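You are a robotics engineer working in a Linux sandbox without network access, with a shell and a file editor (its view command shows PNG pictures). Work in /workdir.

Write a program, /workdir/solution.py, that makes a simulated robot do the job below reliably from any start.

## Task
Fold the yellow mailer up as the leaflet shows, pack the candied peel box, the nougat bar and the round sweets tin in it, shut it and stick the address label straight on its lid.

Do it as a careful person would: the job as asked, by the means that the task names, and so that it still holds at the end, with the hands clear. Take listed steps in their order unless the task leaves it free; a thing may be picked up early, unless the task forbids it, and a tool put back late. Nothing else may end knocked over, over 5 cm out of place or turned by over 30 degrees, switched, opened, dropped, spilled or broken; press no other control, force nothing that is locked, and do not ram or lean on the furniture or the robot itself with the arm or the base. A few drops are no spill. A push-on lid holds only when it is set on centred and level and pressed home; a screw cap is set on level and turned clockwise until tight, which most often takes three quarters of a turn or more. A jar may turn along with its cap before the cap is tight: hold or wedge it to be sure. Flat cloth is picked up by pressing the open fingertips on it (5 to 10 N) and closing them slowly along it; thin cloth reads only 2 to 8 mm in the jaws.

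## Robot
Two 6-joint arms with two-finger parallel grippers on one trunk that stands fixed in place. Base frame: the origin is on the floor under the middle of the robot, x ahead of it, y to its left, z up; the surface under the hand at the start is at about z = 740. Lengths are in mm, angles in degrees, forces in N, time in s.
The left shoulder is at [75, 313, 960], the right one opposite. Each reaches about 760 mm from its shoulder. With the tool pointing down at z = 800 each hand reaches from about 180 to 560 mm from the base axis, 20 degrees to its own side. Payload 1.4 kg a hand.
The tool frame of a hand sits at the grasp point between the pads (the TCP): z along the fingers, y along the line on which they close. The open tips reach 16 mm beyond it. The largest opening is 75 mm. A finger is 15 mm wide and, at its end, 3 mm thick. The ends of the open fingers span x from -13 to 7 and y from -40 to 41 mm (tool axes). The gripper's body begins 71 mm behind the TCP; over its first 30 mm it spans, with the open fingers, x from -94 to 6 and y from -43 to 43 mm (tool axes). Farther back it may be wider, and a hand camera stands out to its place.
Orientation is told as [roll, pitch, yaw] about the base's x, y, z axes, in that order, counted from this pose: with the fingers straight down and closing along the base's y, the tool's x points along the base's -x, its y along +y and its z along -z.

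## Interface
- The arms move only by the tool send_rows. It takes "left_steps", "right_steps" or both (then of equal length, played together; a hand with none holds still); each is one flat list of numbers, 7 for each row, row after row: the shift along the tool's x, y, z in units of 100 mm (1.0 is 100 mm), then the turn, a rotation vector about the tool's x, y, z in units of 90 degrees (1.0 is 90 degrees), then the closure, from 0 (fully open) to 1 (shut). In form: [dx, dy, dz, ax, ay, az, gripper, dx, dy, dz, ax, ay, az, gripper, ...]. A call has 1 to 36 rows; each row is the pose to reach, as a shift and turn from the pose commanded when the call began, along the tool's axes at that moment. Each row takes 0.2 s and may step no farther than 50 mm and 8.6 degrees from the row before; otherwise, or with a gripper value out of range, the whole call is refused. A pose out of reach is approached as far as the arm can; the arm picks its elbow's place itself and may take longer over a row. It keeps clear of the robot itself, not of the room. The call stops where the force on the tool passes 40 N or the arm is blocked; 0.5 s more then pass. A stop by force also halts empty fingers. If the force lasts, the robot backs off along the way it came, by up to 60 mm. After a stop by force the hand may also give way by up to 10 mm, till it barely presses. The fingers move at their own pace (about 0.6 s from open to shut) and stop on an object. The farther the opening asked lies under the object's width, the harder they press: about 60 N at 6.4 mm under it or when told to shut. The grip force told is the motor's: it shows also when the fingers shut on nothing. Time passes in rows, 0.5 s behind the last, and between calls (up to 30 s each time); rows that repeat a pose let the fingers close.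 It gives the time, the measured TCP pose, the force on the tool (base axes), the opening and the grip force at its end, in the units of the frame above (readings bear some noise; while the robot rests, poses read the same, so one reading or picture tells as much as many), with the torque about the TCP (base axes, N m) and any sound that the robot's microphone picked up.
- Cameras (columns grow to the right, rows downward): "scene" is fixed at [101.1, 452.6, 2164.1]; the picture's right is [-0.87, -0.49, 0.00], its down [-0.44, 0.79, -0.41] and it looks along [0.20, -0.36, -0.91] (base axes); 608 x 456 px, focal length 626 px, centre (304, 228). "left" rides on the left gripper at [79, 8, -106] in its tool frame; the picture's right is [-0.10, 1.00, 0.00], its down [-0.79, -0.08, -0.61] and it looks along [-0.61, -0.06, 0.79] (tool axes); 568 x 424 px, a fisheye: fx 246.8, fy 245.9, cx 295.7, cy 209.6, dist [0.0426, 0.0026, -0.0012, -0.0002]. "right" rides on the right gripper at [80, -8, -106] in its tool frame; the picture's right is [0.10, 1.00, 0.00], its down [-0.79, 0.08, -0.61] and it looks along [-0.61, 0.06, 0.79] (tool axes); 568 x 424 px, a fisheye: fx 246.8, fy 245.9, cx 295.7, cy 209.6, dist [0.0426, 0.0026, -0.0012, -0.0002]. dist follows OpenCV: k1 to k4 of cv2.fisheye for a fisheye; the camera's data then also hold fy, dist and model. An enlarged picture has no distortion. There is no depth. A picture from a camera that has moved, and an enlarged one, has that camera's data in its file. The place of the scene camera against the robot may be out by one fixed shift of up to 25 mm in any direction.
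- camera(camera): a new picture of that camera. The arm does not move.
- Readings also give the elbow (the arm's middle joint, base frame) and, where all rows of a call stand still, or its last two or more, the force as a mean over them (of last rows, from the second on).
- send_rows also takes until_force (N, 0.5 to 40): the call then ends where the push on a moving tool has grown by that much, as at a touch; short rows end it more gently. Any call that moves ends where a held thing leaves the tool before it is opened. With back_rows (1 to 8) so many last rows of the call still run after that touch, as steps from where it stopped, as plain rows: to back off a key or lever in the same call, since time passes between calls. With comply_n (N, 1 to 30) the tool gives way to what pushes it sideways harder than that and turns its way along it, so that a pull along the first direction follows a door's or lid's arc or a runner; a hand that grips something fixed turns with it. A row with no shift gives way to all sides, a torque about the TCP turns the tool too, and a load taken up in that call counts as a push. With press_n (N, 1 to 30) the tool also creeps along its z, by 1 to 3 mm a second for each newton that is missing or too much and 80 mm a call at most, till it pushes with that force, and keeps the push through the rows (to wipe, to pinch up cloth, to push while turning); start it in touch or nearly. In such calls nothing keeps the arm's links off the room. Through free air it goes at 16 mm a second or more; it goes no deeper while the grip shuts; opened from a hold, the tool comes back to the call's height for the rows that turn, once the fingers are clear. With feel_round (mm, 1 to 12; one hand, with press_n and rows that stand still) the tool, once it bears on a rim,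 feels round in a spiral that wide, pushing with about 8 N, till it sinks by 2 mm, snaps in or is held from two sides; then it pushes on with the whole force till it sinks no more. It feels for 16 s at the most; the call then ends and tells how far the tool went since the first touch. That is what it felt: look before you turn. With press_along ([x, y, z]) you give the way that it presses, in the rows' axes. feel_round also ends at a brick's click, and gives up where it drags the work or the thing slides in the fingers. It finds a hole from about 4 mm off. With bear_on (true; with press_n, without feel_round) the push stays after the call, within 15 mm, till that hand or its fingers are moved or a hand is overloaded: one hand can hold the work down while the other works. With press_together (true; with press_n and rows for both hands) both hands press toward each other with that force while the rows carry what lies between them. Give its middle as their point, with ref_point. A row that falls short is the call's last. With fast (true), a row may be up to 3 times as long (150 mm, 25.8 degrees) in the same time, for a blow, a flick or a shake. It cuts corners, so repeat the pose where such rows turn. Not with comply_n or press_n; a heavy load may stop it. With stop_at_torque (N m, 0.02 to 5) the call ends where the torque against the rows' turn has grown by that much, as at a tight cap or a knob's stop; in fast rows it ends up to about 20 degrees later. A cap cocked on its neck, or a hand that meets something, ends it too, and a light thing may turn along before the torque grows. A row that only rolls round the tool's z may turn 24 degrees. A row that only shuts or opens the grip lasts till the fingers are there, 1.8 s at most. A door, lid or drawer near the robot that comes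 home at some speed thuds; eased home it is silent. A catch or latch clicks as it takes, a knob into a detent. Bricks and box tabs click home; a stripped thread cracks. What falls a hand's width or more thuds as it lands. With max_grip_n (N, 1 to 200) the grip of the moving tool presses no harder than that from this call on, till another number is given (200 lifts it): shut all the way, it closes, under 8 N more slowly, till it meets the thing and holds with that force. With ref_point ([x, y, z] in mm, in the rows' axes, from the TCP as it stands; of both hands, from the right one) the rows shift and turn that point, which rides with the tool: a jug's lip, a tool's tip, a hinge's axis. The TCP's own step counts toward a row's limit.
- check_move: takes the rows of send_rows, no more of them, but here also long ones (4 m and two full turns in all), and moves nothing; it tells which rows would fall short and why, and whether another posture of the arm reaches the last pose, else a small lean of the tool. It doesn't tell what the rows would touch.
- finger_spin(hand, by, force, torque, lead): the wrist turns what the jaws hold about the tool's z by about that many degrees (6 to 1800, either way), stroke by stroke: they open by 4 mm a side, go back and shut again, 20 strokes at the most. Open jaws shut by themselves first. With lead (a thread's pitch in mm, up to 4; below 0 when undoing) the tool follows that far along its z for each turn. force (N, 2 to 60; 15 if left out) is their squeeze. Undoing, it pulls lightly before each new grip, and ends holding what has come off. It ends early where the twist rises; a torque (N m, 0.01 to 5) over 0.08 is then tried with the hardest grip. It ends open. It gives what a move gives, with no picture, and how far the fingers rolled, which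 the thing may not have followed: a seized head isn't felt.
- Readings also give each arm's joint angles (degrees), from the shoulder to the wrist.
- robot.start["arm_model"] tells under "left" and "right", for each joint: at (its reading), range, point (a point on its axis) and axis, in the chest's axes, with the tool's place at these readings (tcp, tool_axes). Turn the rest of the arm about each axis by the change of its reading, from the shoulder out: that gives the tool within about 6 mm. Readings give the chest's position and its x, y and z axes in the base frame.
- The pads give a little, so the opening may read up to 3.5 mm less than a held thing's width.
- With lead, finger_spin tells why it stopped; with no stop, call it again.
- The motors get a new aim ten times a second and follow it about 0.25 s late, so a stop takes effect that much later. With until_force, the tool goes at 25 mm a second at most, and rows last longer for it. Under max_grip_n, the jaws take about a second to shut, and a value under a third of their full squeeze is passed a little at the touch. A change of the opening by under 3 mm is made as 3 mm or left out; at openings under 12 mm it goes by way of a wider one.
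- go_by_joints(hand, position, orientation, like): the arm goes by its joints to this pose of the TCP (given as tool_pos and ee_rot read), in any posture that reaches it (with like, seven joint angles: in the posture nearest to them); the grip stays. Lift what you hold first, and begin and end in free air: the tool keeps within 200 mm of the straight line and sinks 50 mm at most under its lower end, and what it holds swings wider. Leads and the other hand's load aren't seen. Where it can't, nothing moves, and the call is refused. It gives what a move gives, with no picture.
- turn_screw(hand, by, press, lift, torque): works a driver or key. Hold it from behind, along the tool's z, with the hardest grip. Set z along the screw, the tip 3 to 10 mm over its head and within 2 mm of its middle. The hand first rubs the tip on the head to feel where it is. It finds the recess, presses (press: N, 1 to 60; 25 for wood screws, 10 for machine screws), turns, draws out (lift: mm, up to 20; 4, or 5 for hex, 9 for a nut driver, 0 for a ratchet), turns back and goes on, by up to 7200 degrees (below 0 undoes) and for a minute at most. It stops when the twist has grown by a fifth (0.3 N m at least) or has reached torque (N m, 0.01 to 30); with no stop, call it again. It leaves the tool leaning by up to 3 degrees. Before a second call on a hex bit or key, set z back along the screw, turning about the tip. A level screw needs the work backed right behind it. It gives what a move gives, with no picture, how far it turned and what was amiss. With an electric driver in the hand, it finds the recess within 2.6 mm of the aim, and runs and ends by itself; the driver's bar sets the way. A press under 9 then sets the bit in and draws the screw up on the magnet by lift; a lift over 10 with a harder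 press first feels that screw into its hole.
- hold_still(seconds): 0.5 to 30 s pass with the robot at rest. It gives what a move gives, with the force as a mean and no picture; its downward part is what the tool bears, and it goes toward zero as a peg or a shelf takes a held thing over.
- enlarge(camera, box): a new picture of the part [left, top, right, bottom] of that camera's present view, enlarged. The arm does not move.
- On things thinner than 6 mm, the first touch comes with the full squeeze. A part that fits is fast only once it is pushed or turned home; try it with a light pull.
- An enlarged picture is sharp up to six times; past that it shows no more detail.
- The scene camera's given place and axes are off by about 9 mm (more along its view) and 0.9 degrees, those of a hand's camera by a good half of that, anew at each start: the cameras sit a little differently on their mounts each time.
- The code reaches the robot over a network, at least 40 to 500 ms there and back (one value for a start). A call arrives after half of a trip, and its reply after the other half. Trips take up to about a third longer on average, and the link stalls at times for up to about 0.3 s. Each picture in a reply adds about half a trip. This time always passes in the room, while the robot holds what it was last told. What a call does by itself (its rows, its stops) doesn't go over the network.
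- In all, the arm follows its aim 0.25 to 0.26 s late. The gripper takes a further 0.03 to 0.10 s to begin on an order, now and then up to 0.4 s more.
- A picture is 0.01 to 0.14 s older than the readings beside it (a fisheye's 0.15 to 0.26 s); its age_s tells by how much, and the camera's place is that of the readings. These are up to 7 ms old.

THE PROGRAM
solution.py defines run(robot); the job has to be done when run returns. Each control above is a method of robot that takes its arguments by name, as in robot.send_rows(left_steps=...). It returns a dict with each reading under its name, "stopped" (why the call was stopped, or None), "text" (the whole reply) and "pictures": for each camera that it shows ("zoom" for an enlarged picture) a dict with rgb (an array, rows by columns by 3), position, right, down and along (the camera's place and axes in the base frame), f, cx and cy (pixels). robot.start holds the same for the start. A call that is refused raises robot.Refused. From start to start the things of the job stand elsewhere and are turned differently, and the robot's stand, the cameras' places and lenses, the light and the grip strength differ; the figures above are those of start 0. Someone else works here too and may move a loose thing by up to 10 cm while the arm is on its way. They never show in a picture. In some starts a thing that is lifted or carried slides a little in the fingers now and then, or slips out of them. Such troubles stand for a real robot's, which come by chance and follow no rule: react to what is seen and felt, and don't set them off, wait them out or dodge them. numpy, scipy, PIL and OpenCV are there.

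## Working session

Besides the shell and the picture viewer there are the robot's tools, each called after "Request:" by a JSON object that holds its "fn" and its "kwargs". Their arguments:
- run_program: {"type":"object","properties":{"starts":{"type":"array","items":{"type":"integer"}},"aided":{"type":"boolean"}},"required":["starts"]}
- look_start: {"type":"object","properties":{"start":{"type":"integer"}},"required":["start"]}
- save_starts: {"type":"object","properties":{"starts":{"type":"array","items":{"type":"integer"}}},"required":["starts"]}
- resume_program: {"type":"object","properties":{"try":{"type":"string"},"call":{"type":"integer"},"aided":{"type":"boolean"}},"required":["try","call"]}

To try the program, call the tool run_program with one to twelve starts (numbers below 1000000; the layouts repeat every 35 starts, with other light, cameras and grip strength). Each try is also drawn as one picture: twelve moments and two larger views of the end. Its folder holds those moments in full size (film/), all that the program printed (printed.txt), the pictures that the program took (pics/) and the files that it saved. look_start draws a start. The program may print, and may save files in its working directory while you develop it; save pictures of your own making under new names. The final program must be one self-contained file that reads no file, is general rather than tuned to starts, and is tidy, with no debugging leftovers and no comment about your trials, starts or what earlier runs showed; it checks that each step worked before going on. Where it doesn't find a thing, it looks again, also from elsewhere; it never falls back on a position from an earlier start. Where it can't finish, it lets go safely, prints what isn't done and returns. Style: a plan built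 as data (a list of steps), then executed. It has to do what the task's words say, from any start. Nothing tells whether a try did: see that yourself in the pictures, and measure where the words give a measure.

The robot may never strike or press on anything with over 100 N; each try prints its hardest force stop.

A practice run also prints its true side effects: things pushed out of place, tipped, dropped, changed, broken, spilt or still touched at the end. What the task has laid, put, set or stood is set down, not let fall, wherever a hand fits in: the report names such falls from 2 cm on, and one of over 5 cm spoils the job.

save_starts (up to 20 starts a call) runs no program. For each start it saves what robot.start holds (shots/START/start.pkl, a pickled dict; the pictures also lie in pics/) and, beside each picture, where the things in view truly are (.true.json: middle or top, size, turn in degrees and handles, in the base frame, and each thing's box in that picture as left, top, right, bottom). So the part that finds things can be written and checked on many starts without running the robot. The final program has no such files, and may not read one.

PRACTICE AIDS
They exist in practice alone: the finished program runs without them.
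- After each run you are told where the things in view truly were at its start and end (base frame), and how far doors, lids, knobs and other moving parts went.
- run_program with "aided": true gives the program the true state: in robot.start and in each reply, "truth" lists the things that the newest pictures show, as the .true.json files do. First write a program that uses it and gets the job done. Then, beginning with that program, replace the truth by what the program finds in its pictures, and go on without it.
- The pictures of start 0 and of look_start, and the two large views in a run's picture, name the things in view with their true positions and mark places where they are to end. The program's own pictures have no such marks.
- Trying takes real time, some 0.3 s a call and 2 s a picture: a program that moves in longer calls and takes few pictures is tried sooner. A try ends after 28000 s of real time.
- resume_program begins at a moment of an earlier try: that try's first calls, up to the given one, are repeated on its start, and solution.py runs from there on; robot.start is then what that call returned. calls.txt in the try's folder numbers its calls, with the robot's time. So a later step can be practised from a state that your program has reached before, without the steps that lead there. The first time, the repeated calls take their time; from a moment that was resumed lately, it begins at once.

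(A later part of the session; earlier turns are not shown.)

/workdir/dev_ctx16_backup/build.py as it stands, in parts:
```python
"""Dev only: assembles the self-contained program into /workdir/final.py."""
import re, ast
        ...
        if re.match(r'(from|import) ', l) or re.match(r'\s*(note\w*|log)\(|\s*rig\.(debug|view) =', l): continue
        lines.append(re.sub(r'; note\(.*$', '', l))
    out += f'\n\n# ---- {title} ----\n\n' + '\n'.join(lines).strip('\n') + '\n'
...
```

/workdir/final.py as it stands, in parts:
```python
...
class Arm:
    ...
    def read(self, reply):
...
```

```bash
cd /workdir && python3 dev/build.py && wc final.py && sed -n 1,520p final.py
```

```text
lines 2207 long 0 twice set()
unused []
unknown set()
  2207  14166 103879 final.py
"""Fold the yellow mailer, pack the three goods, shut the lid and stick the address label on it.

The job is the list PLAN at the end of this file. Each step tells whether it worked, and is tried again if not.
Places on the mailer are told in its own frame, from the middle of its base: u to the right, v away from the robot
and z up. `side` is 1 for the right hand or half, and -1 for the left. Lengths are in mm, angles in degrees and
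forces in N. The mailer's panels are F and B (front and back wall), lid and tuck, and after l or r for their side:
fe and be (front and back ear), O, T and I (a side wall's outer part, top and inner part) and W (the lid's wing).
"""
import re
from collections import namedtuple
from contextlib import suppress

import cv2
import numpy as np
from scipy.optimize import least_squares
from scipy.spatial.transform import Rotation as Rot


# ---- Geometry and the arms' kinematics ----

DOWN = np.diag([-1., 1., -1.])
SIDE = {'left': -1, 'right': 1}
LIMITS = np.array([[-148, 173], [-88, 118], [2, 175], [-88, 88], [2, 178], [-118, 118]], float)


def rot(axis, degrees):
    axis = np.asarray(axis, float)
    return Rot.from_rotvec(axis / np.linalg.norm(axis) * degrees, degrees=True).as_matrix()


def rpy2R(rpy):
    return Rot.from_euler('xyz', rpy, degrees=True).as_matrix() @ DOWN


def rigid(R=np.eye(3), p=(0, 0, 0)):
    T = np.eye(4)
    T[:3, :3], T[:3, 3] = R, p
    return T


def twist(x):
    """Rigid motion from a shift (mm) and a rotation vector (degrees)."""
    return rigid(Rot.from_rotvec(np.radians(x[3:6])).as_matrix(), x[:3])


def untwist(T):
    return np.r_[T[:3, 3], Rot.from_matrix(T[:3, :3]).as_rotvec(degrees=True)]


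def apply(T, X):
    return np.asarray(X, float) @ T[:3, :3].T + T[:3, 3]


inv = np.linalg.inv


def arm_frames(hand, q):
    """Points and axes of the six joints, and the tool's pose, in the base frame."""
    s = SIDE[hand]
    points = np.array([[60, 0, 0], [80, 0, 0], [80, 0, 264], [20, 0, 509], [20, 0, 583], [20, 0, 583.]]) + [0, -300 * s,
                                                                                                            960]
    axes = np.array([[0, 0, s], [0, 1, 0], [0, 1, 0], [0, 1, 0], [s, 0, 0], [0, 1, 0.]])
    T, P, A = np.eye(4), [], []
    for p, a, angle in zip(points, axes, np.radians(q)):
        P.append(apply(T, p))
        A.append(T[:3, :3] @ a)
        R = cv2.Rodrigues(a * angle)[0]
        T = T @ rigid(R, p - R @ p)
    tool = rigid(np.array([[1, 0, 0], [0, 0, s], [0, -s, 0.]]), [64, -133.7 * s, 1543])
    return np.array(P), np.array(A), T @ tool


def arm_joints(hand, T):
    """Joint angles of the elbow-up posture for a tool pose, or None where the arm is too short."""
    s = SIDE[hand]
    wrist = apply(T, [-44, 0, -166.3]) - [60, -300 * s, 960]
    heading = np.arctan2(wrist[1], wrist[0])
    out, across = np.array([np.cos(heading), np.sin(heading), 0]), np.array([-np.sin(heading), np.cos(heading), 0])
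    z = T[:3, 2]
    pitch = np.arctan2(z @ out, z[2])
    if pitch < -0.5:
        pitch += 2 * np.pi
    q5 = np.arccos(np.clip(s * (z @ across), -1, 1))
    r, h = wrist @ out - 20 - 74 * np.sin(pitch), wrist[2] - 74 * np.cos(pitch)
    upper, fore, crank = 264., np.hypot(245, 60), np.arctan2(60, 245)
    c = (r * r + h * h - upper ** 2 - fore ** 2) / (2 * upper * fore)
    if abs(c) > 1:
        return None
    bend = np.arccos(c)
    q2 = np.arctan2(r, h) - np.arctan2(fore * np.sin(bend), upper + fore * np.cos(bend))
    q3 = bend + crank
    q = np.degrees([s * heading, q2, q3, pitch - q2 - q3, q5, 0])
    R = arm_frames(hand, q)[2][:3, :3].T @ T[:3, :3]
    q[5] = s * np.degrees(np.arctan2(R[1, 0], R[0, 0]))
    return q


# ---- Pictures, and the flat blank in them ----

TABLE = 740.        # height of the table's top
CARD = 2.7          # thickness of the card


class View:
    """A picture with its camera; `pose` takes camera axes (right, down, along) to the base frame."""

    def __init__(self, picture):
        self.rgb = picture['rgb']
        R = Rot.from_matrix(np.array([picture['right'], picture['down'], picture['along']]).T).as_matrix()
        self.told = rigid(R, picture['position'])
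        self.pose = self.told.copy()
        self.f = np.array([picture['f'], picture.get('fy', picture['f'])])
        self.centre = np.array([picture['cx'], picture['cy']]) - 0.5
        self.dist = picture.get('dist')
        smooth = cv2.GaussianBlur(self.rgb.astype(np.float32), (0, 0), 0.7)
        r, g, b = smooth[..., 0], smooth[..., 1], smooth[..., 2]
        self.bright = np.maximum(r, g)
        self.yellow = (g - b) / (r + g + b + 30) * 3

    def project(self, X, pose=None):
        pose = self.pose if pose is None else pose
        c = (np.asarray(X, float) - pose[:3, 3]) @ pose[:3, :3]
        if self.dist is None:
            return c[..., :2] / c[..., 2:] * self.f + self.centre
        r = np.hypot(c[..., 0], c[..., 1]) + 1e-9
        t = np.minimum(np.arctan2(r, c[..., 2]), 1.6)
        k = self.dist
        d = t * (1 + t ** 2 * (k[0] + t ** 2 * (k[1] + t ** 2 * (k[2] + t ** 2 * k[3]))))
        return c[..., :2] * (d / r)[..., None] * self.f + self.centre

    def sample(self, image, px):
        px = np.asarray(px, np.float32)
        flat = px.reshape(px.shape[0], -1, 2)
        out = cv2.remap(image, flat[..., 0], flat[..., 1], cv2.INTER_LINEAR)
        return out.reshape(px.shape[:-1] + image.shape[2:])


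# The right half of the flat blank's outline, in u and v.
HALF = [(0, -115.5), (7.5, -118.5), (11, -126.3), (84.9, -126.3),
        (84.9, -124.5), (109.5, -122.5), (134.4, -108.5), (134.4, -60.5),
        (130.5, -56.5), (86, -56.5), (86, -54.5), (93, -54.8),
        (161.3, -54.8), (161.3, -51), (237.9, -48), (237.9, 48), (161.3, 51),
        (161.3, 54.8), (93, 54.8), (86, 54.5), (86, 56.5), (130.5, 56.5),
        (134.4, 60.5), (134.4, 108.5), (109.5, 122.8), (84.9, 124.5), (84.9, 126.8),
        (76.6, 126.8), (76.6, 129), (88, 130.5), (99, 135), (110, 142),
        (125, 156), (140, 173), (140, 201.5), (76.6, 223.5), (76.6, 229.6),
        (71.8, 229.6), (71.8, 274), (70, 284), (65.5, 290.5), (58, 294.8), (49, 296), (0, 296)]
OUTLINE = np.array(HALF + [(-u, v) for u, v in HALF[-2:0:-1]])
BLANK = np.c_[OUTLINE, np.zeros(len(OUTLINE))]


def edge_samples(polygon, step=5., shortest=10.):
    """Points along a counter-clockwise polygon's longer sides, with their outward normals."""
    points, normals = [], []
    for a, b in zip(polygon, np.roll(polygon, -1, 0)):
        length = np.linalg.norm(b - a)
        if length >= shortest:
            d = (b - a) / length
            for t in np.linspace(3, length - 3, int(length / step)):
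                points.append(a + t * d)
                normals.append([d[1], -d[0]])
    return np.array(points), np.array(normals)


def blank_samples():
    p, n = edge_samples(OUTLINE)
    slit = (np.abs(np.abs(p[:, 1]) - 55.5) < 3) & (np.abs(p[:, 0]) < 138)
    tab = (np.abs(p[:, 0]) > 237) & (np.abs(np.abs(p[:, 1]) - 28) < 13)
    keep = ~slit & ~tab
    return np.c_[p[keep], np.full(keep.sum(), CARD)], np.c_[n[keep], np.zeros(keep.sum())]


def find_edges(view, pose, X, N, reach):
    """Where yellow ends near each model point: pixels, image normals and which were found."""
    px = view.project(X, pose)
    along = view.project(X + np.cross([0, 0, 1.], N), pose) - px
    n = np.c_[along[:, 1], -along[:, 0]]
    n /= np.linalg.norm(n, axis=1, keepdims=True) + 1e-9
    n *= np.sign(np.sum(n * (view.project(X + N, pose) - px), 1, keepdims=True))
    ts = np.arange(-reach - 3, reach + 3.01, 0.5)
    line = px[:, None] + ts[None, :, None] * n[:, None]
    y, v = view.sample(view.yellow, line), view.sample(view.bright, line)
    drop = (y[:, 4:-8] - y[:, 8:-4]) * (np.minimum(v[:, :-12], v[:, 12:]) > 0.45 * v[:, :-12].clip(90))
    k = np.argmax(drop, 1).clip(1, drop.shape[1] - 2)
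    i = np.arange(len(k))
    a, b, c = drop[i, k - 1], drop[i, k], drop[i, k + 1]
    t = ts[k + 6] + 0.5 * np.clip((a - c) / (2 * np.minimum(a - 2 * b + c, -1e-6)), -1, 1)
    return px + t[:, None] * n, n, (b > 0.1) & (b >= np.maximum(a, c))


def fit_camera(view, T, reaches=(20, 10, 5, 3, 2)):
    """Camera pose that lays the flat blank at T over its picture."""
    X, N = blank_samples()
    X, N = apply(T, X), N @ T[:3, :3].T
    pose = view.pose
    for reach in reaches:
        px, n, ok = find_edges(view, pose, X, N, reach)

        def errors(x):
            return np.r_[np.sum((view.project(X[ok], pose @ twist(x)) - px[ok]) * n[ok], 1), x * 0.003]
        fit = least_squares(errors, np.zeros(6), loss='cauchy', f_scale=reach / 5, x_scale=[1, 1, 1, .2, .2, .2])
        pose = pose @ twist(fit.x)
    return pose, fit.fun[:-6], ok


def flat_pose(x, y, yaw, z=TABLE):
    return rigid(rot([0, 0, 1], yaw), [x, y, z])


def top_view(view, image, T, half, step):
    """The picture as seen from straight above on the plane z = 0 of T; rows run along v, columns along u."""
    uu, vv = np.meshgrid(np.arange(-half[0], half[0] + 1e-6, step), np.arange(-half[1], half[1] + 1e-6, step))
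    return view.sample(image, view.project(apply(T, np.stack([uu, vv, 0 * uu], -1))))


def find_blank(view):
    """Pose of the flat blank, by its outline."""
    step, half, size = 5., 650, 330
    field = top_view(view, view.yellow * (view.bright > 60), flat_pose(400, 0, 0, TABLE + CARD), (half, half), step)
    field = np.clip(field, np.percentile(field[field > 0], 60), None).astype(np.float32)
    best = (-1, None)
    for yaw in range(0, 360, 3):
        shape = np.zeros((int(2 * size / step) + 1,) * 2, np.float32)
        corners = (OUTLINE @ rot([0, 0, 1], yaw)[:2, :2].T + size) / step
        cv2.fillPoly(shape, [np.round(corners * 16).astype(np.int32)], 1, shift=4)
        rim = cv2.dilate(shape, np.ones((11, 11))) - shape
        score = cv2.matchTemplate(field, shape / shape.sum() - rim / rim.sum(), cv2.TM_CCORR)
        _, top, _, (i, j) = cv2.minMaxLoc(score)
        if top > best[0]:
            best = (top, flat_pose(400 - half + size + i * step, -half + size + j * step, yaw))
    return best[1]


def fingertips(view, tool, width):
    """The two fingertips in a hand camera's picture: model points (tool axes) and their pixels."""
    tips = np.array([[6, s * (width / 2 + 1), 16] for s in (-1, 1)])
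    guess = view.project(apply(tool, tips))
    up = np.array([guess[1, 1] - guess[0, 1], guess[0, 0] - guess[1, 0]])
    up /= np.linalg.norm(up)
    dark = (view.bright < 0.42 * np.percentile(view.bright, 75)).astype(np.uint8)
    core = cv2.morphologyEx(dark, cv2.MORPH_OPEN, np.ones((7, 7)))
    labels = cv2.connectedComponents(core)[1]
    found = []
    for tip in tips:
        i, j = np.round(view.project(apply(tool, tip + [-8, 0, -22]))).astype(int)
        near = labels[max(j - 40, 0):j + 40, max(i - 60, 0):i + 60]
        if not near.any():
            return None
        finger = (labels == np.bincount(near[near > 0]).argmax()).astype(np.uint8)
        pts = np.argwhere(cv2.dilate(finger, np.ones((5, 5))) & dark)[:, ::-1].astype(float)
        height = pts @ up
        end = pts[height > height.max() - 3].mean(0)
        found.append(end + up * (height.max() - end @ up))
    found = np.array(found)
    return (tips, found) if np.abs(found - guess).max() < 70 else None


# ---- Moving the soft arms, and calibrating them ----

HANDS = ('left', 'right')
STIFFNESS = np.radians([80, 80, 80, 10, 10, 10.])      # N m a degree
FRICTION = np.array([0.3, 1.0, 0.65, 0.75, 0.6, 0.55])    # degrees by which each joint trails its order
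OPEN = 75.

# A waypoint: where to be, how to push there, and the jaws' opening.
Way = namedtuple('Way', 'pose force gap', defaults=((0, 0, 0), None))


class Trouble(Exception):
    """A step that can't be carried on."""


def gravity(hand, q):
    """Torque (N m) that the arm's own weight puts on each joint."""
    P, A, T = arm_frames(hand, q)
    masses = [(1.4, (P[1] + P[2]) / 2, 1), (1.0, (P[2] + P[3]) / 2, 2), (0.4, (P[3] + P[4]) / 2, 3), (0.35, P[4], 4),
              (0.65, apply(T, [-35, 0, -95]), 5)]
    return np.array([sum(9.81e-3 * m * ((c - P[j])[0] * A[j, 1] - (c - P[j])[1] * A[j, 0])
                         for m, c, k in masses if k >= j)
                     for j in range(6)])


def between(A, B, t):
    d = untwist(inv(A) @ B)
    return A @ twist(d * t)


def distance(A, B):
    d = untwist(inv(A) @ B)
    return np.linalg.norm(d[:3]), np.linalg.norm(d[3:])


TIP = np.array([0, 0, 16.])
# Balls round a hand's camera, wrist and body: x, y and z in the tool's axes, and the radius.
BULK = np.array([(87, 0, -117, 26), (-44, 0, -166, 55), (-44, 0, -110, 32),
                 *[(x, y, -64, 10) for x in (-90, 0) for y in (-55, 55)]])
DECK = np.array([(40, 0, 872), (120, 410, 22)])       # the robot's deck: its middle and half its size


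def hand_balls(gap):
    """Balls that stand for a hand with this opening, all but its fingertips."""
    edges = [(x, side * (gap + thick) / 2, z, thick / 2) for side in (-1, 1)
             for x, z, thick in ((2, -12, 8), (-31, -12, 8), (-1, -32, 15), (-52, -34, 15),
                                 (-5, -52, 25), (-45, -56, 25), (-85, -58, 25))]
    return np.vstack([BULK, edges])


def clearance(T, gap, frame, low, high):
    """How far a hand at this pose keeps from a block with these corners in that frame."""
    balls = hand_balls(gap)
    at = apply(inv(frame) @ T, balls[:, :3])
    return float(np.min(np.linalg.norm(np.maximum(np.maximum(low - at, at - high), 0), axis=1) - balls[:, 3]))


class Arm:
    """One arm: what it reads, where its tool truly is, and what it was last told."""

    def __init__(self, hand, reply):
        self.hand = hand
        self.offset, self.flex, self.play = np.zeros(6), np.array([0, .1, .1, .8, .8, 0]), 0.25
        self.told_mount = self.mount = np.eye(4)       # the camera's pose on the tool as it is told, and its error
        self.heading = np.zeros(6)
        self.slack, self.q = 0., None
        self.read(reply)
        self.force, self.gap, self.point = np.zeros(3), OPEN, TIP
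        self.restart()

    def read(self, reply):
        self.reading = rigid(rpy2R(reply[self.hand + '_ee_rot']), reply[self.hand + '_tool_pos'])
        self.width = reply[self.hand + '_grip_width']
        q = np.delete(reply[self.hand + '_joint angles'], 2)
        fine = arm_joints(self.hand, self.reading)
        q = fine if fine is not None and np.abs(fine - q).max() < 0.3 else q
        if self.q is not None:
            self.slack = float(np.clip(self.slack + (q[0] - self.q[0]) / 0.25, -1, 1))
        self.q = q

    def restart(self):
        """After a call that was cut short, the motors aim at where the arm stands."""
        self.force, self.heading = np.zeros(3), np.zeros(6)
        self.told, self.goal = self.reading.copy(), self.pose
        self.ordered = self.aimed = self.q.copy()

    def error(self, q, slack):
        """True joint angles less the read ones, in free air."""
        return self.offset + self.flex * gravity(self.hand, q) - np.eye(6)[0] * self.play * slack

    def torque(self, q, force):
        """What each joint has to give (N m) for this push of the tool."""
        P, A, T = arm_frames(self.hand, q)
        return np.sum(np.cross(apply(T, self.point) - P, force) * A, 1) * 1e-3

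    @property
    def softness(self):
        """How far the tool gives to a push, in mm a newton."""
        levers = np.array([self.torque(self.q, way) for way in np.eye(3)])
        return np.radians(levers * (1 / STIFFNESS + self.flex)) @ levers.T * 1e3

    @property
    def lag(self):
        return apply(self.goal, self.point) - apply(self.pose, self.point)

    @property
    def pose(self):
        return arm_frames(self.hand,
                          self.q + self.error(self.q, self.slack) - self.flex * self.torque(self.q, self.force))[2]

    @property
    def tip(self):
        return apply(self.pose, TIP)

    @property
    def parked(self):
        return distance(self.goal, park_pose(self.hand))[0] < 15

    def margin(self, T):
        """What is left at a true pose to the nearest joint limit (degrees) or to the robot's deck (mm)."""
        q = arm_joints(self.hand, T)
        if q is None:
            return -99.
        parts = np.vstack([apply(T, BULK[:, :3]), arm_frames(self.hand, q)[0][3]])
        deck = np.linalg.norm(np.maximum(np.abs(parts - DECK[0]) - DECK[1], 0), axis=1) - np.r_[BULK[:, 3], 45]
        q = q - self.offset
        return float(min(*(np.minimum(q - LIMITS[:, 0], LIMITS[:, 1] - q) - [0, 0, 16, 0, 0, 0]), *deck))

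    def orders(self, ways):
        """Poses to tell the motors, so that the tool passes these true poses and pushes with these forces."""
        out, at, heading, slack = [], self.aimed if np.linalg.norm(self.force) > 5 else self.q, self.heading, self.slack
        for T, force, _ in ways:
            true = arm_joints(self.hand, T)
            if true is None:
                raise Trouble(f'the {self.hand} arm is too short for its path')
            q = true - self.error(true, slack)
            if abs(q[0] - at[0]) > 0.3:
                slack = np.sign(q[0] - at[0])
                q = true - self.error(true, slack)
            torque = self.torque(true, force)
            q = q + self.flex * torque
            moved = np.abs(q - at) > 0.12
            heading = np.where(moved, np.sign(q - at), heading)
            at = np.where(moved, q, at)
            order = np.clip(q + heading * FRICTION + torque / STIFFNESS, LIMITS[:, 0] + 4, LIMITS[:, 1] - 4)
            out.append(arm_frames(self.hand, order)[2])
        self.heading, self.aimed, self.ordered = heading, q, order
        return out


class Rig:
    """Both arms and the cameras."""

    def __init__(self, robot):
        self.robot, self.reply = robot, robot.start
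        self.arm = {h: Arm(h, robot.start) for h in HANDS}
        self.scene = View(robot.start['pictures']['scene'])
        self.swing = {h: min((0, 25, 50), key=lambda angle: hiding(h, swung(h, angle), self.scene.pose[:3, 3]))
                      for h in HANDS}
        self.clicks, self.why = 0, ''
        self.mailer = self.split = None                         # what is known of the mailer, and of its colour
        self.box = None                                         # the frame in which the hands work: mostly the mailer's
        self.left = self.right = self.near = self.far = None    # the room for folding

    def take(self, reply):
        self.reply = reply
        self.clicks += sum(line.count('click') for line in reply['text'].splitlines() if line.startswith('heard'))
        for arm in self.arm.values():
            arm.read(reply)

    def wait(self, seconds):
        self.take(self.robot.hold_still(seconds=seconds))

    def move(self, speed=150., settle=0, options=None, again=8, **paths):
        """Take the tools through waypoints (one, or a list): each a true pose, or a Way."""
        dense = {}
        for h, path in paths.items():
            arm = self.arm[h]
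            ways = [Way(arm.goal, arm.force, arm.gap)]
            for way in path if isinstance(path, list) else [path]:
                way = way if isinstance(way, Way) else Way(way)
                ways.append(way._replace(force=np.array(way.force, float), gap=ways[-1].gap
                                         if way.gap is None else way.gap))
            if ways[1].gap > arm.width > arm.gap:
                ways[0] = ways[0]._replace(gap=arm.width)
            costs = [max(d / speed, a / min(speed / 3, 32),
                         np.linalg.norm(p.force - q.force) / 20, abs(p.gap - q.gap) / 100) / 0.2
                     for p, q in zip(ways, ways[1:]) for d, a in [distance(p.pose, q.pose)]]
            dense[h] = (ways, np.r_[0, np.cumsum(np.maximum(costs, 1e-6))])
        count = max(int(np.ceil(marks[-1] - 1e-3)) for _, marks in dense.values()) or 1
        rows = {}
        for h, (ways, marks) in dense.items():
            rows[h] = []
            for t in np.interp(np.linspace(0, marks[-1], count + 1)[1:], marks, np.arange(len(ways))):
                k = min(int(t), len(ways) - 2)
                p, q, t = ways[k], ways[k + 1], t - k
                gap = p.gap + t * (q.gap - p.gap)
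                rows[h].append(Way(between(p.pose, q.pose, t), p.force + t * (q.force - p.force), q.gap
                                   if gap < 12 else gap))
        rest = self.play(rows, settle, options or {})
        if rest and again > 0:
            blocked = 'passed its limit' in self.why
            self.move(min(speed, 100) / 2 if blocked else speed, settle, options, 0 if blocked else again - 1, **rest)
        elif rest:
            raise Trouble('a hand met something in its way')

    def play(self, rows, settle, options):
        """Send the rows; where a stop on force cuts them short, tell which are left."""
        told = {h: self.arm[h].orders(ways) for h, ways in rows.items()}
        last, steps = {h: self.arm[h].told for h in rows}, []
        for k in range(len(next(iter(rows.values())))):
            n = max(int(max(d / 48, a / 8.3)) + 1 for d, a in (distance(last[h], told[h][k]) for h in rows))
            steps += [{h: (between(last[h], told[h][k], (i + 1) / n), rows[h][k].gap, k) for h in rows}
                      for i in range(n)]
            last = {h: told[h][k] for h in rows}
        steps += [steps[-1]] * settle
        for h, ways in rows.items():
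            self.arm[h].goal, self.arm[h].force, self.arm[h].gap = ways[-1]
        while steps:
            part = steps[:36]
            self.take(self.robot.send_rows(**options, **{
                h + '_steps': [float(x) for step in part
                               for x in (*untwist(inv(self.arm[h].told) @ step[h][0]) / [100, 100, 100, 90, 90, 90],
                                         np.clip(1 - step[h][1] / OPEN, 0, 1))] for h in rows}))
            short = [h for h in HANDS if self.reply['stopped'] or f'{h} hand out of reach' in self.reply['text']]
            miss = re.search(r'out of reach.*?row (\d+).*?short by ([\d.]+) mm', self.reply['text'])
            if miss and float(miss[2]) < 15 and not self.reply['stopped']:
                part, short = part[:int(miss[1])], []
            steps = steps[len(part):]
            for h in rows:
                self.arm[h].told = part[-1][h][0]
            holding = {h: Way(a.goal, a.force) for h, a in self.arm.items()
                       if h in short and h not in rows and a.force.any()}
            for h in short:
                self.arm[h].restart()
            why = self.reply['stopped'] or ''
            row = re.search(r'row (\d+).*(passed its limit|left the tool)', why)
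            if holding:
                self.move(30, **holding)
            self.why = why
            if short:
                return row and {h: rows[h][part[max(int(row[1]) - 2, 0)][h][2]:] for h in rows}

    def trim(self, hand, gain=1.):
        """In free air and at rest: learn what the motors were truly told from where the arm has got to."""
        arm = self.arm[hand]
        arm.told = arm_frames(hand, arm.ordered + gain * (arm.q - arm.aimed))[2]

    def reach(self, speed=150., within=1.5, options=None, **paths):
        """Move through free air, and correct till the fingertips are there."""
        self.move(speed, 2, options, **paths)
        paths = {h: self.arm[h].goal for h in paths}
        for _ in range(3):
            misses = {h: np.linalg.norm(self.arm[h].tip - apply(T, TIP)) for h, T in paths.items()}
            if max(misses.values()) > max(within, 25):
                raise Trouble('a hand met something in its way')
            for h in paths:
                self.trim(h)
            paths = {h: T for h, T in paths.items() if misses[h] > within
                     or distance(self.arm[h].pose, T)[1] > max(within, 1.5)}
            if not paths:
                return
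            self.move(speed, 1, **paths)
```

```bash
cd /workdir && cat > dev/wraps.py <<'E'
import glob,re
src=set(l.rstrip() for f in 'kin vis ctl mailer things fold goods lid label steps'.split() for l in open(f'/workdir/dev/{f}.py'))
src|={re.sub(r'; note\(.*','',l) for l in src}
L=open('/workdir/final.py').read().split('\n')
import sys
for i,l in enumerate(L):
    if i>int(sys.argv[1]) and l not in src and not l.startswith('# ----'): print(l)
E
python3 dev/wraps.py 520
```

```text
        return [arm_frames(hand, a + (b - a) * t)[2]
                for a, b in zip(joints, joints[1:]) for t in np.linspace(0, 1, 9)[1:]]
        """A new picture, with the camera where it truly is. A parked arm that is in the scene camera's way swings aside
        for it."""
        low, high = (np.clip(px.min(0) - margin, 0, [width - 40, height - 40]),
                     np.clip(px.max(0) + margin, 40, [width, height]))
    """Tool pose with the fingertips' middle at `tip`, the fingers `along`, and their straight edge (the camera's side)
    toward `straight`."""
    """How much of an arm with its tool at T lies between an eye and a level patch: the table's middle, if no other is
    given."""
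    for ahead, aside, height, lean, tilt, spin in [(-70, -60, 150, 0, 0, -40),
                                                   (-110, 10, 90, 35, -20, -10), (-20, -70, 80, 25, 30, 50),
                                                   (20, 0, 110, 10, 0, 0), (40, 60, 90, 40, 15, 30),
                                                   (-40, 80, 100, 15, -25, -45),
    """Find the flat blank, and use it as a target to calibrate the arms and the cameras; tells whether it lay still and
    was seen well."""
    """Tool pose with its `point` at `tip`, leaning toward that side (1: +u) and from there by `azimuth` toward +v; its
    camera is toward the robot, and `roll` turns the camera up."""
    wing = np.array([(76.6, 129), (88, 130.5), (99, 135), (110, 142),
                     (125, 156), (140, 173), (140, 201.5), (76.6, 223.5)])
    tuck = np.array([(-71.8, 229.6), (71.8, 229.6), (71.8, 274), (69, 286), (61, 293.5),
                     (49, 296), (-49, 296), (-61, 293.5), (-69, 286), (-71.8, 274)])
             'F': ('base', (0, -54), (-1, 0, 0),
                   np.array([(-84.9, -126.3), (-11, -126.3), (0, -115.5),
                             (11, -126.3), (84.9, -126.3), (84.9, -54), (-84.9, -54)])),
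        for name, parent, u, outline in [('fe', 'F', 84.9, ear * [1, -1]),
                                         ('be', 'B', 84.9, ear), ('W', 'lid', 76.6, wing),
                                         ('I', n + 'T', 168.2,
                                          np.array([(168.2, -51), (238, -48), (238, 48), (168.2, 51)]))]:
        return {name: T @ rigid(p=[0, 0, 0.3 + (CARD - 0.6) * (T[:3, 2] @ (eye - T[:3, 3]) > 0)])
                for name, T in self.frames(state).items()}
        return [apply(T, np.c_[PANELS[name][3], np.zeros(len(PANELS[name][3]))])
                for name, T in self.faces(state, eye).items()]
                scores = [np.sum(small[:m.shape[0], :m.shape[1]] * m) - 6 * ((x - start.get(name, 0.)) / span) ** 2
                          for x in values
            edge = (px + (ts[k + 6] + 0.5 * np.clip((a - c) / (2 * np.minimum(a - 2 * b + c, -1e-6)), -1, 1))[:, None]
                    * n)
            fit = least_squares(lambda x: errors(x.clip(-1.4, 1.4)), now.clip(-1.3, 1.3),
                                loss='cauchy', f_scale=reach / 3, max_nfev=5)
    view.yellow = cv2.morphologyEx(cv2.GaussianBlur(view.yellow, (0, 0), 0.6), cv2.MORPH_CLOSE,
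                                   cv2.getStructuringElement(cv2.MORPH_ELLIPSE, (size, size)))
    """For each pixel: 1 where the card is, -1 where the table is, 0 for what may hide the card (dark, white or
    grey)."""
    return np.where(view.yellow > split[0], 1,
                    np.where((warm > split[1]) & (view.bright > split[2]), -1, 0)).astype(np.float32)
    return ((np.median(view.yellow[inside]) + np.median(view.yellow[around])) / 2,
            0.62 * (r - b) / (r + g + b + 30), 0.35 * r)
    out, folded = (max(view.sample(lines,
                                   view.project(apply(Mailer.frames({**state, wall: lean, ear: angle})[ear], edge)
                                                + shifts)).mean(1).max()
                       for angle in angles for lean in range(52, 95, 3))
                   for angles in (range(-8, 41, 4), range(64, 121, 4)))
    green = np.log(view.sample(view.rgb[..., 1].astype(np.float32),
                               view.project([[(x, y, TABLE) for y in ys] for x in xs])) + 10)
# How a thing looks from above: patches of colour, each painted over those before it. The first is its surroundings, the
# second its outline. `top` is its height over the table, `depth` that of its sides.
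    (BOARD_COLOUR, rectangle(-59, 59, -26, 26)), ((228, 215, 198), rectangle(-50, 50, -17, 17)),
                                      ((55, 130, 50), rectangle(-50, -34.7, -17, 17)),
    ((228, 215, 105), circle(-42.3, 0, 5.5)), ((190, 160, 142), rectangle(-22.5, 38, -1.3, 10)),
                                      ((195, 183, 165), rectangle(-12, 27, -12, -6))])
    (BOARD_COLOUR, rectangle(-47, 47, -34, 34)), ((52, 122, 62), rectangle(-38, 38, -25, 25)),
                                          ((110, 160, 90), rectangle(-33, -10, -8, 11)),
    ((228, 195, 45), circle(-17.4, -3.5, 7.5)), ((135, 172, 135), rectangle(-5, 34, 0, 10)),
                                          ((100, 152, 105), rectangle(2, 27, -10, -5))])
    ((66, 68, 76), rectangle(-54, 54, -5, 92)), ((232, 228, 228), rectangle(-30, 30, -40, 40)),
                                       ((215, 150, 150), rectangle(-24, 24, 25.5, 34)),
    """The thing's top as a picture, and which of its pixels count: not those in which an eye over there sees its
    sides."""
    sides = cv2.convexHull(np.vstack([outline,
                                      outline + thing.depth * np.array(eye[:2]) / eye[2]]).astype(np.float32))[:, 0]
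    picture, counts = (np.full((6 * size + 3, 6 * size + 3, 3), thing.patches[0][0], np.float32),
                       np.zeros((6 * size + 3,) * 2, np.float32))
    return cv2.GaussianBlur(view.rgb.astype(np.float32), (0, 0),
                            max(width * view.f[0] / np.linalg.norm(at - view.pose[:3, 3]), 0.4))
    """Lay the thing's portrait on the picture, starting from this pose; its height may change by about `rise`. Gives
    the pose of its top and the likeness, which is 1 at best."""
        points = np.c_[(np.argwhere(counts > 0.5)[:, ::-1] - len(counts) // 2) * step,
                       np.zeros(np.sum(counts > 0.5))][None]
            slopes = np.array([np.ravel(colours(x + d) - colours(x - d)) / 0.2 for d in 0.1 * np.eye(4)]
                              + [np.ravel(model * c) for c in np.eye(3)])
            x -= np.clip(np.linalg.solve(slopes @ slopes.T + 1e-3 * len(seen) * np.diag([1, 1, 1, 1, 1e-3, 1e-3, 1e-3])
                                         / 20, slopes @ seen.ravel())[:4], -0.4, 0.4)
    """Move a flat outline from pose T onto the edges of a patch that is bright in `image`; `spread` tells how far each
    of the six ways may go. Gives the pose and the share of the outline that was met."""
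        fit = least_squares(lambda x: np.r_[np.sum((view.project(apply(T @ twist(x * spread), X[ok])) - edge) * across,
                                                   1), x * 0.5],
    """Look at the mailer. For each crease that has moved, give the angle that it should have, and how far off that may
    be."""
    rig.reach(220, 45, {'max_grip_n': 40},
              **{HAND[side]: [Way(P, gap=gap) for P in rig.route(HAND[side], *(rig.box @ T for T in poses))]})
    """Slide the mailer through these poses between the shut fingers of both hands. `at(side, off, z)` is a hand's pose
    `off` the mailer and `z` higher, and `push(side)` its push."""
    rig.reach(220, 45, **{hand: [Way(P, gap=0) for P in rig.route(hand, rig.box @ at(side, 9, 90))]
                          for side, hand in HAND.items()})
    rig.move(28, 1,
             **both(lambda side: [at(side, 7, 0), Way(at(side, 7, 0), push(side) * UP),
                                  Way(at(side, 0, 0), push(side))]))
        paths[hand] = [Way(T, (T @ inv(at(side, 0, 0)))[:3, :3] @ push(side)
                           + (0.3 - 0.3 * push(side)[2]) * d / max(np.linalg.norm(d), 2))
            for T in (between(rig.box, target, t) for t in (0.05, 0.25, 0.5, 0.75, 1))
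            for x, y, _ in [apply(T, BLANK).T]]
    corner = lambda way: (lambda side, off,
                          z: hand_pose([side * (143.5 + off), way * side * (57.5 + off), z], [side, 0, 0]))
    way = max((1, -1), key=lambda way: min(12, *(rig.arm[HAND[side]].margin(T @ corner(way)(side, 9, z))
                                                 for side in HAND for z in (0, 90)
                                                 for T in (rig.box, target)))
              - way * untwist(inv(rig.box) @ target)[5] / 100)
    """Raise a flat flap: one fingertip holds the card at the crease, the other finger's pad takes the flap's edge
    along. The places are given for the mailer's right half, and `mirrors` tells which halves will do. The hand does it
    that can lean farthest."""
    top, side, mirror = max(spare, key=lambda how: how[0] + 100 * min(spare[how] - 7, 0)
                            + spare[how] / 100 + 6 * how[1] * how[2])
    """The shut fingers behind the lid: at first under its far corner, and once it is upright with their tips on its
    face."""
    return aim([side * np.interp(angle, [15, 35], [50, 38]),
                54 + a + c + np.interp(angle, [15, 75], [17, 0]), b + d + 1.4], side,
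               np.interp(angle, [15, 35, 100, 160], [42, 50, 50, 35]),
               np.interp(angle, [30, 75], [azimuth, 0]), np.interp(angle, [110, 160], [0, 50]))
    return Way(hand_pose([-side * 35, v, z], [side, 0, 0], side * 28,
                         np.interp(angle, [0, 90], [-18, -12]), [6, side * gap / 2, 16]), gap=gap)
    fly(rig, side, rigid(p=[0, -14, 0]) @ raised(first.pose, max(6 - apply(first.pose, arm.point)[2], 0)),
        first.gap, 70, 2)
    go(rig, side, [front_wall_way(side, a)._replace(force=(0, *polar(90 - a, 2.5)) if a > 45 else (0, 2, 1.5))
                   for a in (start, 40, 60, 90, 120, top) if a >= start], 50, 2)
    go(rig, side,
       [front_wall_way(side, a) for a in (120, 90)] + [rigid(p=[0, -25, 30]) @ front_wall_way(side, 90).pose], 90)
    rig.reach(220, 45, **{hand: [Way(P, gap=0) for P in rig.route(hand, rig.box @ at(side, -64, 90))]
                          for side, hand in HAND.items()})
    rig.move(120,
             **{hand: placed(rig, [at(side, far - 62, 12), at(side, far - 66, 110)]) for side, hand in HAND.items()})
    tip = ([side * 84.9, end * 54, 1.4] + height * up
           + radius * (a * out + b * inward) + (6.5 + off) * (b * out - a * inward))
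    turn = np.interp(angle, [0, 30, 60, 90, 120, 150], [0, 0, -12, -25, -35, -42]
                     if end > 0 else [-5, -9, -14, -18, -18, -18])
    go(rig, side, [at(a) for a in (140, 120, 100, 80)]
       + [aim([side * 125, end * 5, 50], side, 50, -15), aim([side * 175, 0, 85], side, 50, -5)], 110)
    back = lambda u, v: aim([side * u, v, 100], side, np.interp(u, [90, 180], [50, 36]),
                            np.interp(v, [62, 130], [4, -16]) - np.interp(u, [90, 180], [0, 12]))
ROLL_PATH = [(247, -4, 7, 20, 0), (235, -4, 7, 20, 0), (220, -4, 20, 28, 0),
             (192, -4, 43, 42, 0), (161, -6, 76, 46, 20),
             (120, -11, 104, 48, 60), (85, -15, 112, 48, 75),
             (62, -16, 107, 48, 75), (46, -16, 96, 42, 73), (39, -16, 75, 30, 65),
    return Way(hand_pose([side * u, v, z], [0, -1, 0], side * lean,
                         np.interp(u, [120, 220], [-30, -20]), [0, side * gap / 2, 16]), gap=gap)
    """Press the rolled wall's top with the palm, while the jaws guide its tabs over their slots; tells whether they
    clicked."""
                force = np.clip(force + 0.6 * (wanted - np.linalg.norm(rig.reply[arm.hand + '_force'])),
                                wanted - 6, wanted + 3)
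    return fit_thing(rig.zoom(around(pose[:2, 3], max(np.abs(thing.patches[0][1]).max(), 75) + 15, pose[2, 3])),
                     thing, pose)
    """The pose of a thing's top on this side of the table. Where it isn't seen well, the arm there moves out of the
    way, and at last looks itself."""
# How a thing is packed: its width in the jaws, the turns at which they fit on it, how far from its middle they take it,
# and where its foot goes in the mailer.
    """Where the hand passes on its way into the open mailer: clear of the lid's wing, over the side wall, and over the
    thing's place."""
        free = min(min(arm.margin(T), clearance(T, gap, rig.mailer.pose, (-140, -56, 0), (140, 60, 245)))
                   for T in poses)
    pose, likeness = fit_thing(view, thing,
                               spot(view, thing._replace(top=good.place[2, 3] + thing.depth), rig.box[:2, 3], 100))
    """The jaws across the upright lid, reaching in from the side; `y` tells which point between them goes to u and
    v."""
    at = lambda a, off=0.: wing_hand(side, *(np.add([76.6, 54], polar(-a, 41)) + polar(90 - a, 4.5 + off)),
                                     -wide / 2 - 1.2)
    squeeze_flap(rig, side, lambda g: wing_hand(side, np.interp(g, [20, 40], [42, 48]), 56.5, g / 2),
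                 (40, gap), seconds)
    go(rig, side,
       [Way(wing_hand(side, u, 60, g / 2), gap=g) for u, g in ((48, 44), (80, 48), (125, 48), (185, 48))], 80)
    """Fold the tuck no farther than it needs to get in: it has to spring against the front wall to keep the lid
    shut."""
    at = lambda a, off=0.: tuck_hand(side, *ridge + radial(a, np.interp(a, [50, 100], [52, 46]), 4 + off),
                                     -wide / 2 - 1.2, np.interp(a, [0, 60], [-3, 0]))
    votes = yellow_votes(view, rig.split)[box.silhouette(view, flat) > cv2.dilate(box.silhouette(view, folded),
                                                                                  np.ones((15, 15)))]
    go(rig, side, [front_grip_pose(side, 30), front_grip_pose(side, 55),
                   moved(front_grip_pose(side, 60), side * 130, -15, 10)], 100)
    """The mailer's state with the lid's angle and the place at which the frame printed on the lid lies best on the
    picture."""
        (-56, 14, wide), (-48, under[1], wide), (*under, wide), (*at(0, 1), wide), (*at(pitch / 3, 1), wide),
                                                         (*at(pitch * 2 / 3, 1), wide * 2 / 3),
    return [label_way(grip, pitch, *at)
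            for at in [(39 - reach, rise + 16), *sinking, (v, z - 2, 14), (v - 20, z, 14), (v - 26, z + 14, 14)]]
    """The flattest and straightest way for a hand both to take the label and to lay it, and by which of `yaws` to turn
    the mailer for that."""
            spare = min(min(rig.arm[HAND[grip.side]].margin(T) - 11, clearance(T, gap, frame, *block) - 4)
                        for T, gap in poses[:2] + poses[-3:])
    for grip in (Grip(side, turn, camera, 0, 0) for side, camera in ((1, 1), (1, -1), (-1, -1))
                 for turn in range(-60, 61, 15)):
    slide(rig, [between(rig.box, target, t) for t in (0.5, 1)], lambda side, off,
          z: aim([side * (92 + 1.5 * off), 0, 35 + 0.7 * z], side, 35, -10 - 10 * side),
    rig.box, share = max((fit_outline(view, white, label @ rigid(p=[u, v, 0]),
                                      LABEL.patches[1][1], [8, 8, 5, 0, 0, 3], (12, 6, 3, 2))
    """How the far end of the label that hangs over its place is shifted and turned from where it should be; None if it
    isn't there."""
    pose, share = fit_outline(view, whiteness(view, hanging[:3, 3]), hanging,
                              LABEL.patches[1][1], [6, 6, 2, 4, 1.5, 8], (14, 7, 3, 2))
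    """The room for folding lies between the board under the row of goods and the label's feeder, and from the table's
    edge as far as the flat mailer reaches now."""
        if (-7 - slack / 2 < state['x'] - x < 16 + slack
            and low - slack < state['y'] < high + slack and abs(state['y'] - y) < 40
    """Try a step till it tells that it worked. After trouble, only a step that begins with both hands free can be begun
    anew."""
```

```bash
cd /workdir/dev && grep -n -A1 "points = np.array(\[\[60" kin.py; grep -n "ways.append(way._replace\|rows\[h\].append(Way\|return arm_frames(self.hand, self.q + self.error\|return np.array(\[sum(9.81" -A1 ctl.py; grep -n -B1 -A3 "for ahead, aside, height" ctl.py; grep -n -B6 -A6 "for name, parent, u, outline" mailer.py; grep -n -B3 -A2 "edge = px + (ts" mailer.py; grep -n -B7 -A4 "out, folded = " mailer.py; grep -n "green = np.log" mailer.py; grep -n -B2 -A1 "votes = yellow_votes(view, rig.split)\[" lid.py; cat ed.py
```

```text
44:    points = np.array([[60, 0, 0], [80, 0, 0], [80, 0, 264], [20, 0, 509], [20, 0, 583], [20, 0, 583.]]) + [0, -300 * s, 960]
45-    axes = np.array([[0, 0, s], [0, 1, 0], [0, 1, 0], [0, 1, 0], [s, 0, 0], [0, 1, 0.]])
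25:    return np.array([sum(9.81e-3 * m * ((c - P[j])[0] * A[j, 1] - (c - P[j])[1] * A[j, 0]) for m, c, k in masses if k >= j)
26-                     for j in range(6)])
--
109:        return arm_frames(self.hand, self.q + self.error(self.q, self.slack) - self.flex * self.torque(self.q, self.force))[2]
110-
--
181:                ways.append(way._replace(force=np.array(way.force, float), gap=ways[-1].gap if way.gap is None else way.gap))
182-            if ways[1].gap > arm.width > arm.gap:
--
195:                rows[h].append(Way(between(p.pose, q.pose, t), p.force + t * (q.force - p.force), q.gap if gap < 12 else gap))
196-        rest = self.play(rows, settle, options or {})
323-    across = np.cross([0, 0, s], out)
324:    for ahead, aside, height, lean, tilt, spin in [(-70, -60, 150, 0, 0, -40), (-110, 10, 90, 35, -20, -10), (-20, -70, 80, 25, 30, 50),
325-                                                   (20, 0, 110, 10, 0, 0), (40, 60, 90, 40, 15, 30), (-40, 80, 100, 15, -25, -45),
326-                                                   (-60, 20, 70, 50, 20, -20), (-30, -30, 130, 0, -10, 80)]:
327-        R = rot(out, -s * tilt) @ rot(np.cross(out, [0, 0, 1]), lean) @ rot([0, 0, s], spin)
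13-    table = {'base': (None, (0, 54), (-1, 0, 0), rectangle(-88.3, 88.3, -54, 54)),
14-             'F': ('base', (0, -54), (-1, 0, 0), np.array([(-84.9, -126.3), (-11, -126.3), (0, -115.5), (11, -126.3), (84.9, -126.3), (84.9, -54), (-84.9, -54)])),
15-             'B': ('base', (0, 54), (1, 0, 0), rectangle(-84.9, 84.9, 54, 127)),
16-             'lid': ('B', (0, 127), (1, 0, 0), rectangle(-76.6, 76.6, 127, 229.6)),
17-             'tuck': ('lid', (0, 229.6), (1, 0, 0), tuck)}
18-    for s, n in ((1, 'r'), (-1, 'l')):
19:        for name, parent, u, outline in [('fe', 'F', 84.9, ear * [1, -1]), ('be', 'B', 84.9, ear), ('W', 'lid', 76.6, wing),
20-                                         ('O', 'base', 88.3, rectangle(88.3, 161.3, -54.8, 54.8)),
21-                                         ('T', n + 'O', 161.3, rectangle(161.3, 168.2, -51, 51)),
22-                                         ('I', n + 'T', 168.2, np.array([(168.2, -51), (238, -48), (238, 48), (168.2, 51)]))]:
23-            table[n + name] = (parent, (s * u, 0), (0, -s, 0), outline * [s, 1])
24-    return table
25-
121-            drop = y[:, 4:-8] - y[:, 8:-4]
122-            k = np.argmax(drop, 1).clip(1, drop.shape[1] - 2)
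123-            a, b, c = (drop[np.arange(len(k)), k + i] for i in (-1, 0, 1))
124:            edge = px + (ts[k + 6] + 0.5 * np.clip((a - c) / (2 * np.minimum(a - 2 * b + c, -1e-6)), -1, 1))[:, None] * n
125-            ok = (np.abs(side) > 0.9) & known[:, 0] & known[:, -1] & (b > 0.12) & (b >= np.maximum(a, c))
126-
180-def ear_is_in(view, state, ear):
181-    """Whether the cut top edge of an ear shows where it lies when folded in, rather than where it sticks out."""
182-    wall, _, _, outline = PANELS[ear]
183-    edge = np.vstack([np.linspace(outline[5], outline[4], 9)[2:], np.linspace(outline[4], outline[3], 9)[1:]])
184-    edge = np.c_[edge, np.full(len(edge), CARD / 2)]
185-    lines = np.minimum(cv2.GaussianBlur(thin_lines(view, 2.6), (0, 0), 1.2), 0.3)
186-    shifts = np.array([[(x, y, 0)] for x in (-2, 0, 2) for y in (-2, 0, 2)])
187:    out, folded = (max(view.sample(lines, view.project(apply(Mailer.frames({**state, wall: lean, ear: angle})[ear], edge) + shifts)).mean(1).max()
188-                       for angle in angles for lean in range(52, 95, 3)) for angles in (range(-8, 41, 4), range(64, 121, 4)))
189-    log('ear', ear, out, folded)
190-    return out < max(0.75 * folded, 0.06)
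191-
196:    green = np.log(view.sample(view.rgb[..., 1].astype(np.float32), view.project([[(x, y, TABLE) for y in ys] for x in xs])) + 10)
86-    flat, folded = {**box.state, flap: 0}, {**box.state, flap: angle}
87-    view = rig.zoom(np.vstack(box.corners(flat)))
88:    votes = yellow_votes(view, rig.split)[box.silhouette(view, flat) > cv2.dilate(box.silhouette(view, folded), np.ones((15, 15)))]
89-    log('sticks', flap, np.sum(votes > 0), np.sum(votes < 0))
def edit(p,*pairs):
    p='/workdir/dev/'+p; s=open(p).read()
    for a,b in pairs:
        if isinstance(a,tuple):
            i=s.index(a[0]); j=s.index(a[1],i+1) if a[1] else len(s); s=s[:i]+b+s[j:]
        else:
            assert s.count(a)==1,(p,a,s.count(a)); s=s.replace(a,b)
    open(p,'w').write(s)
```

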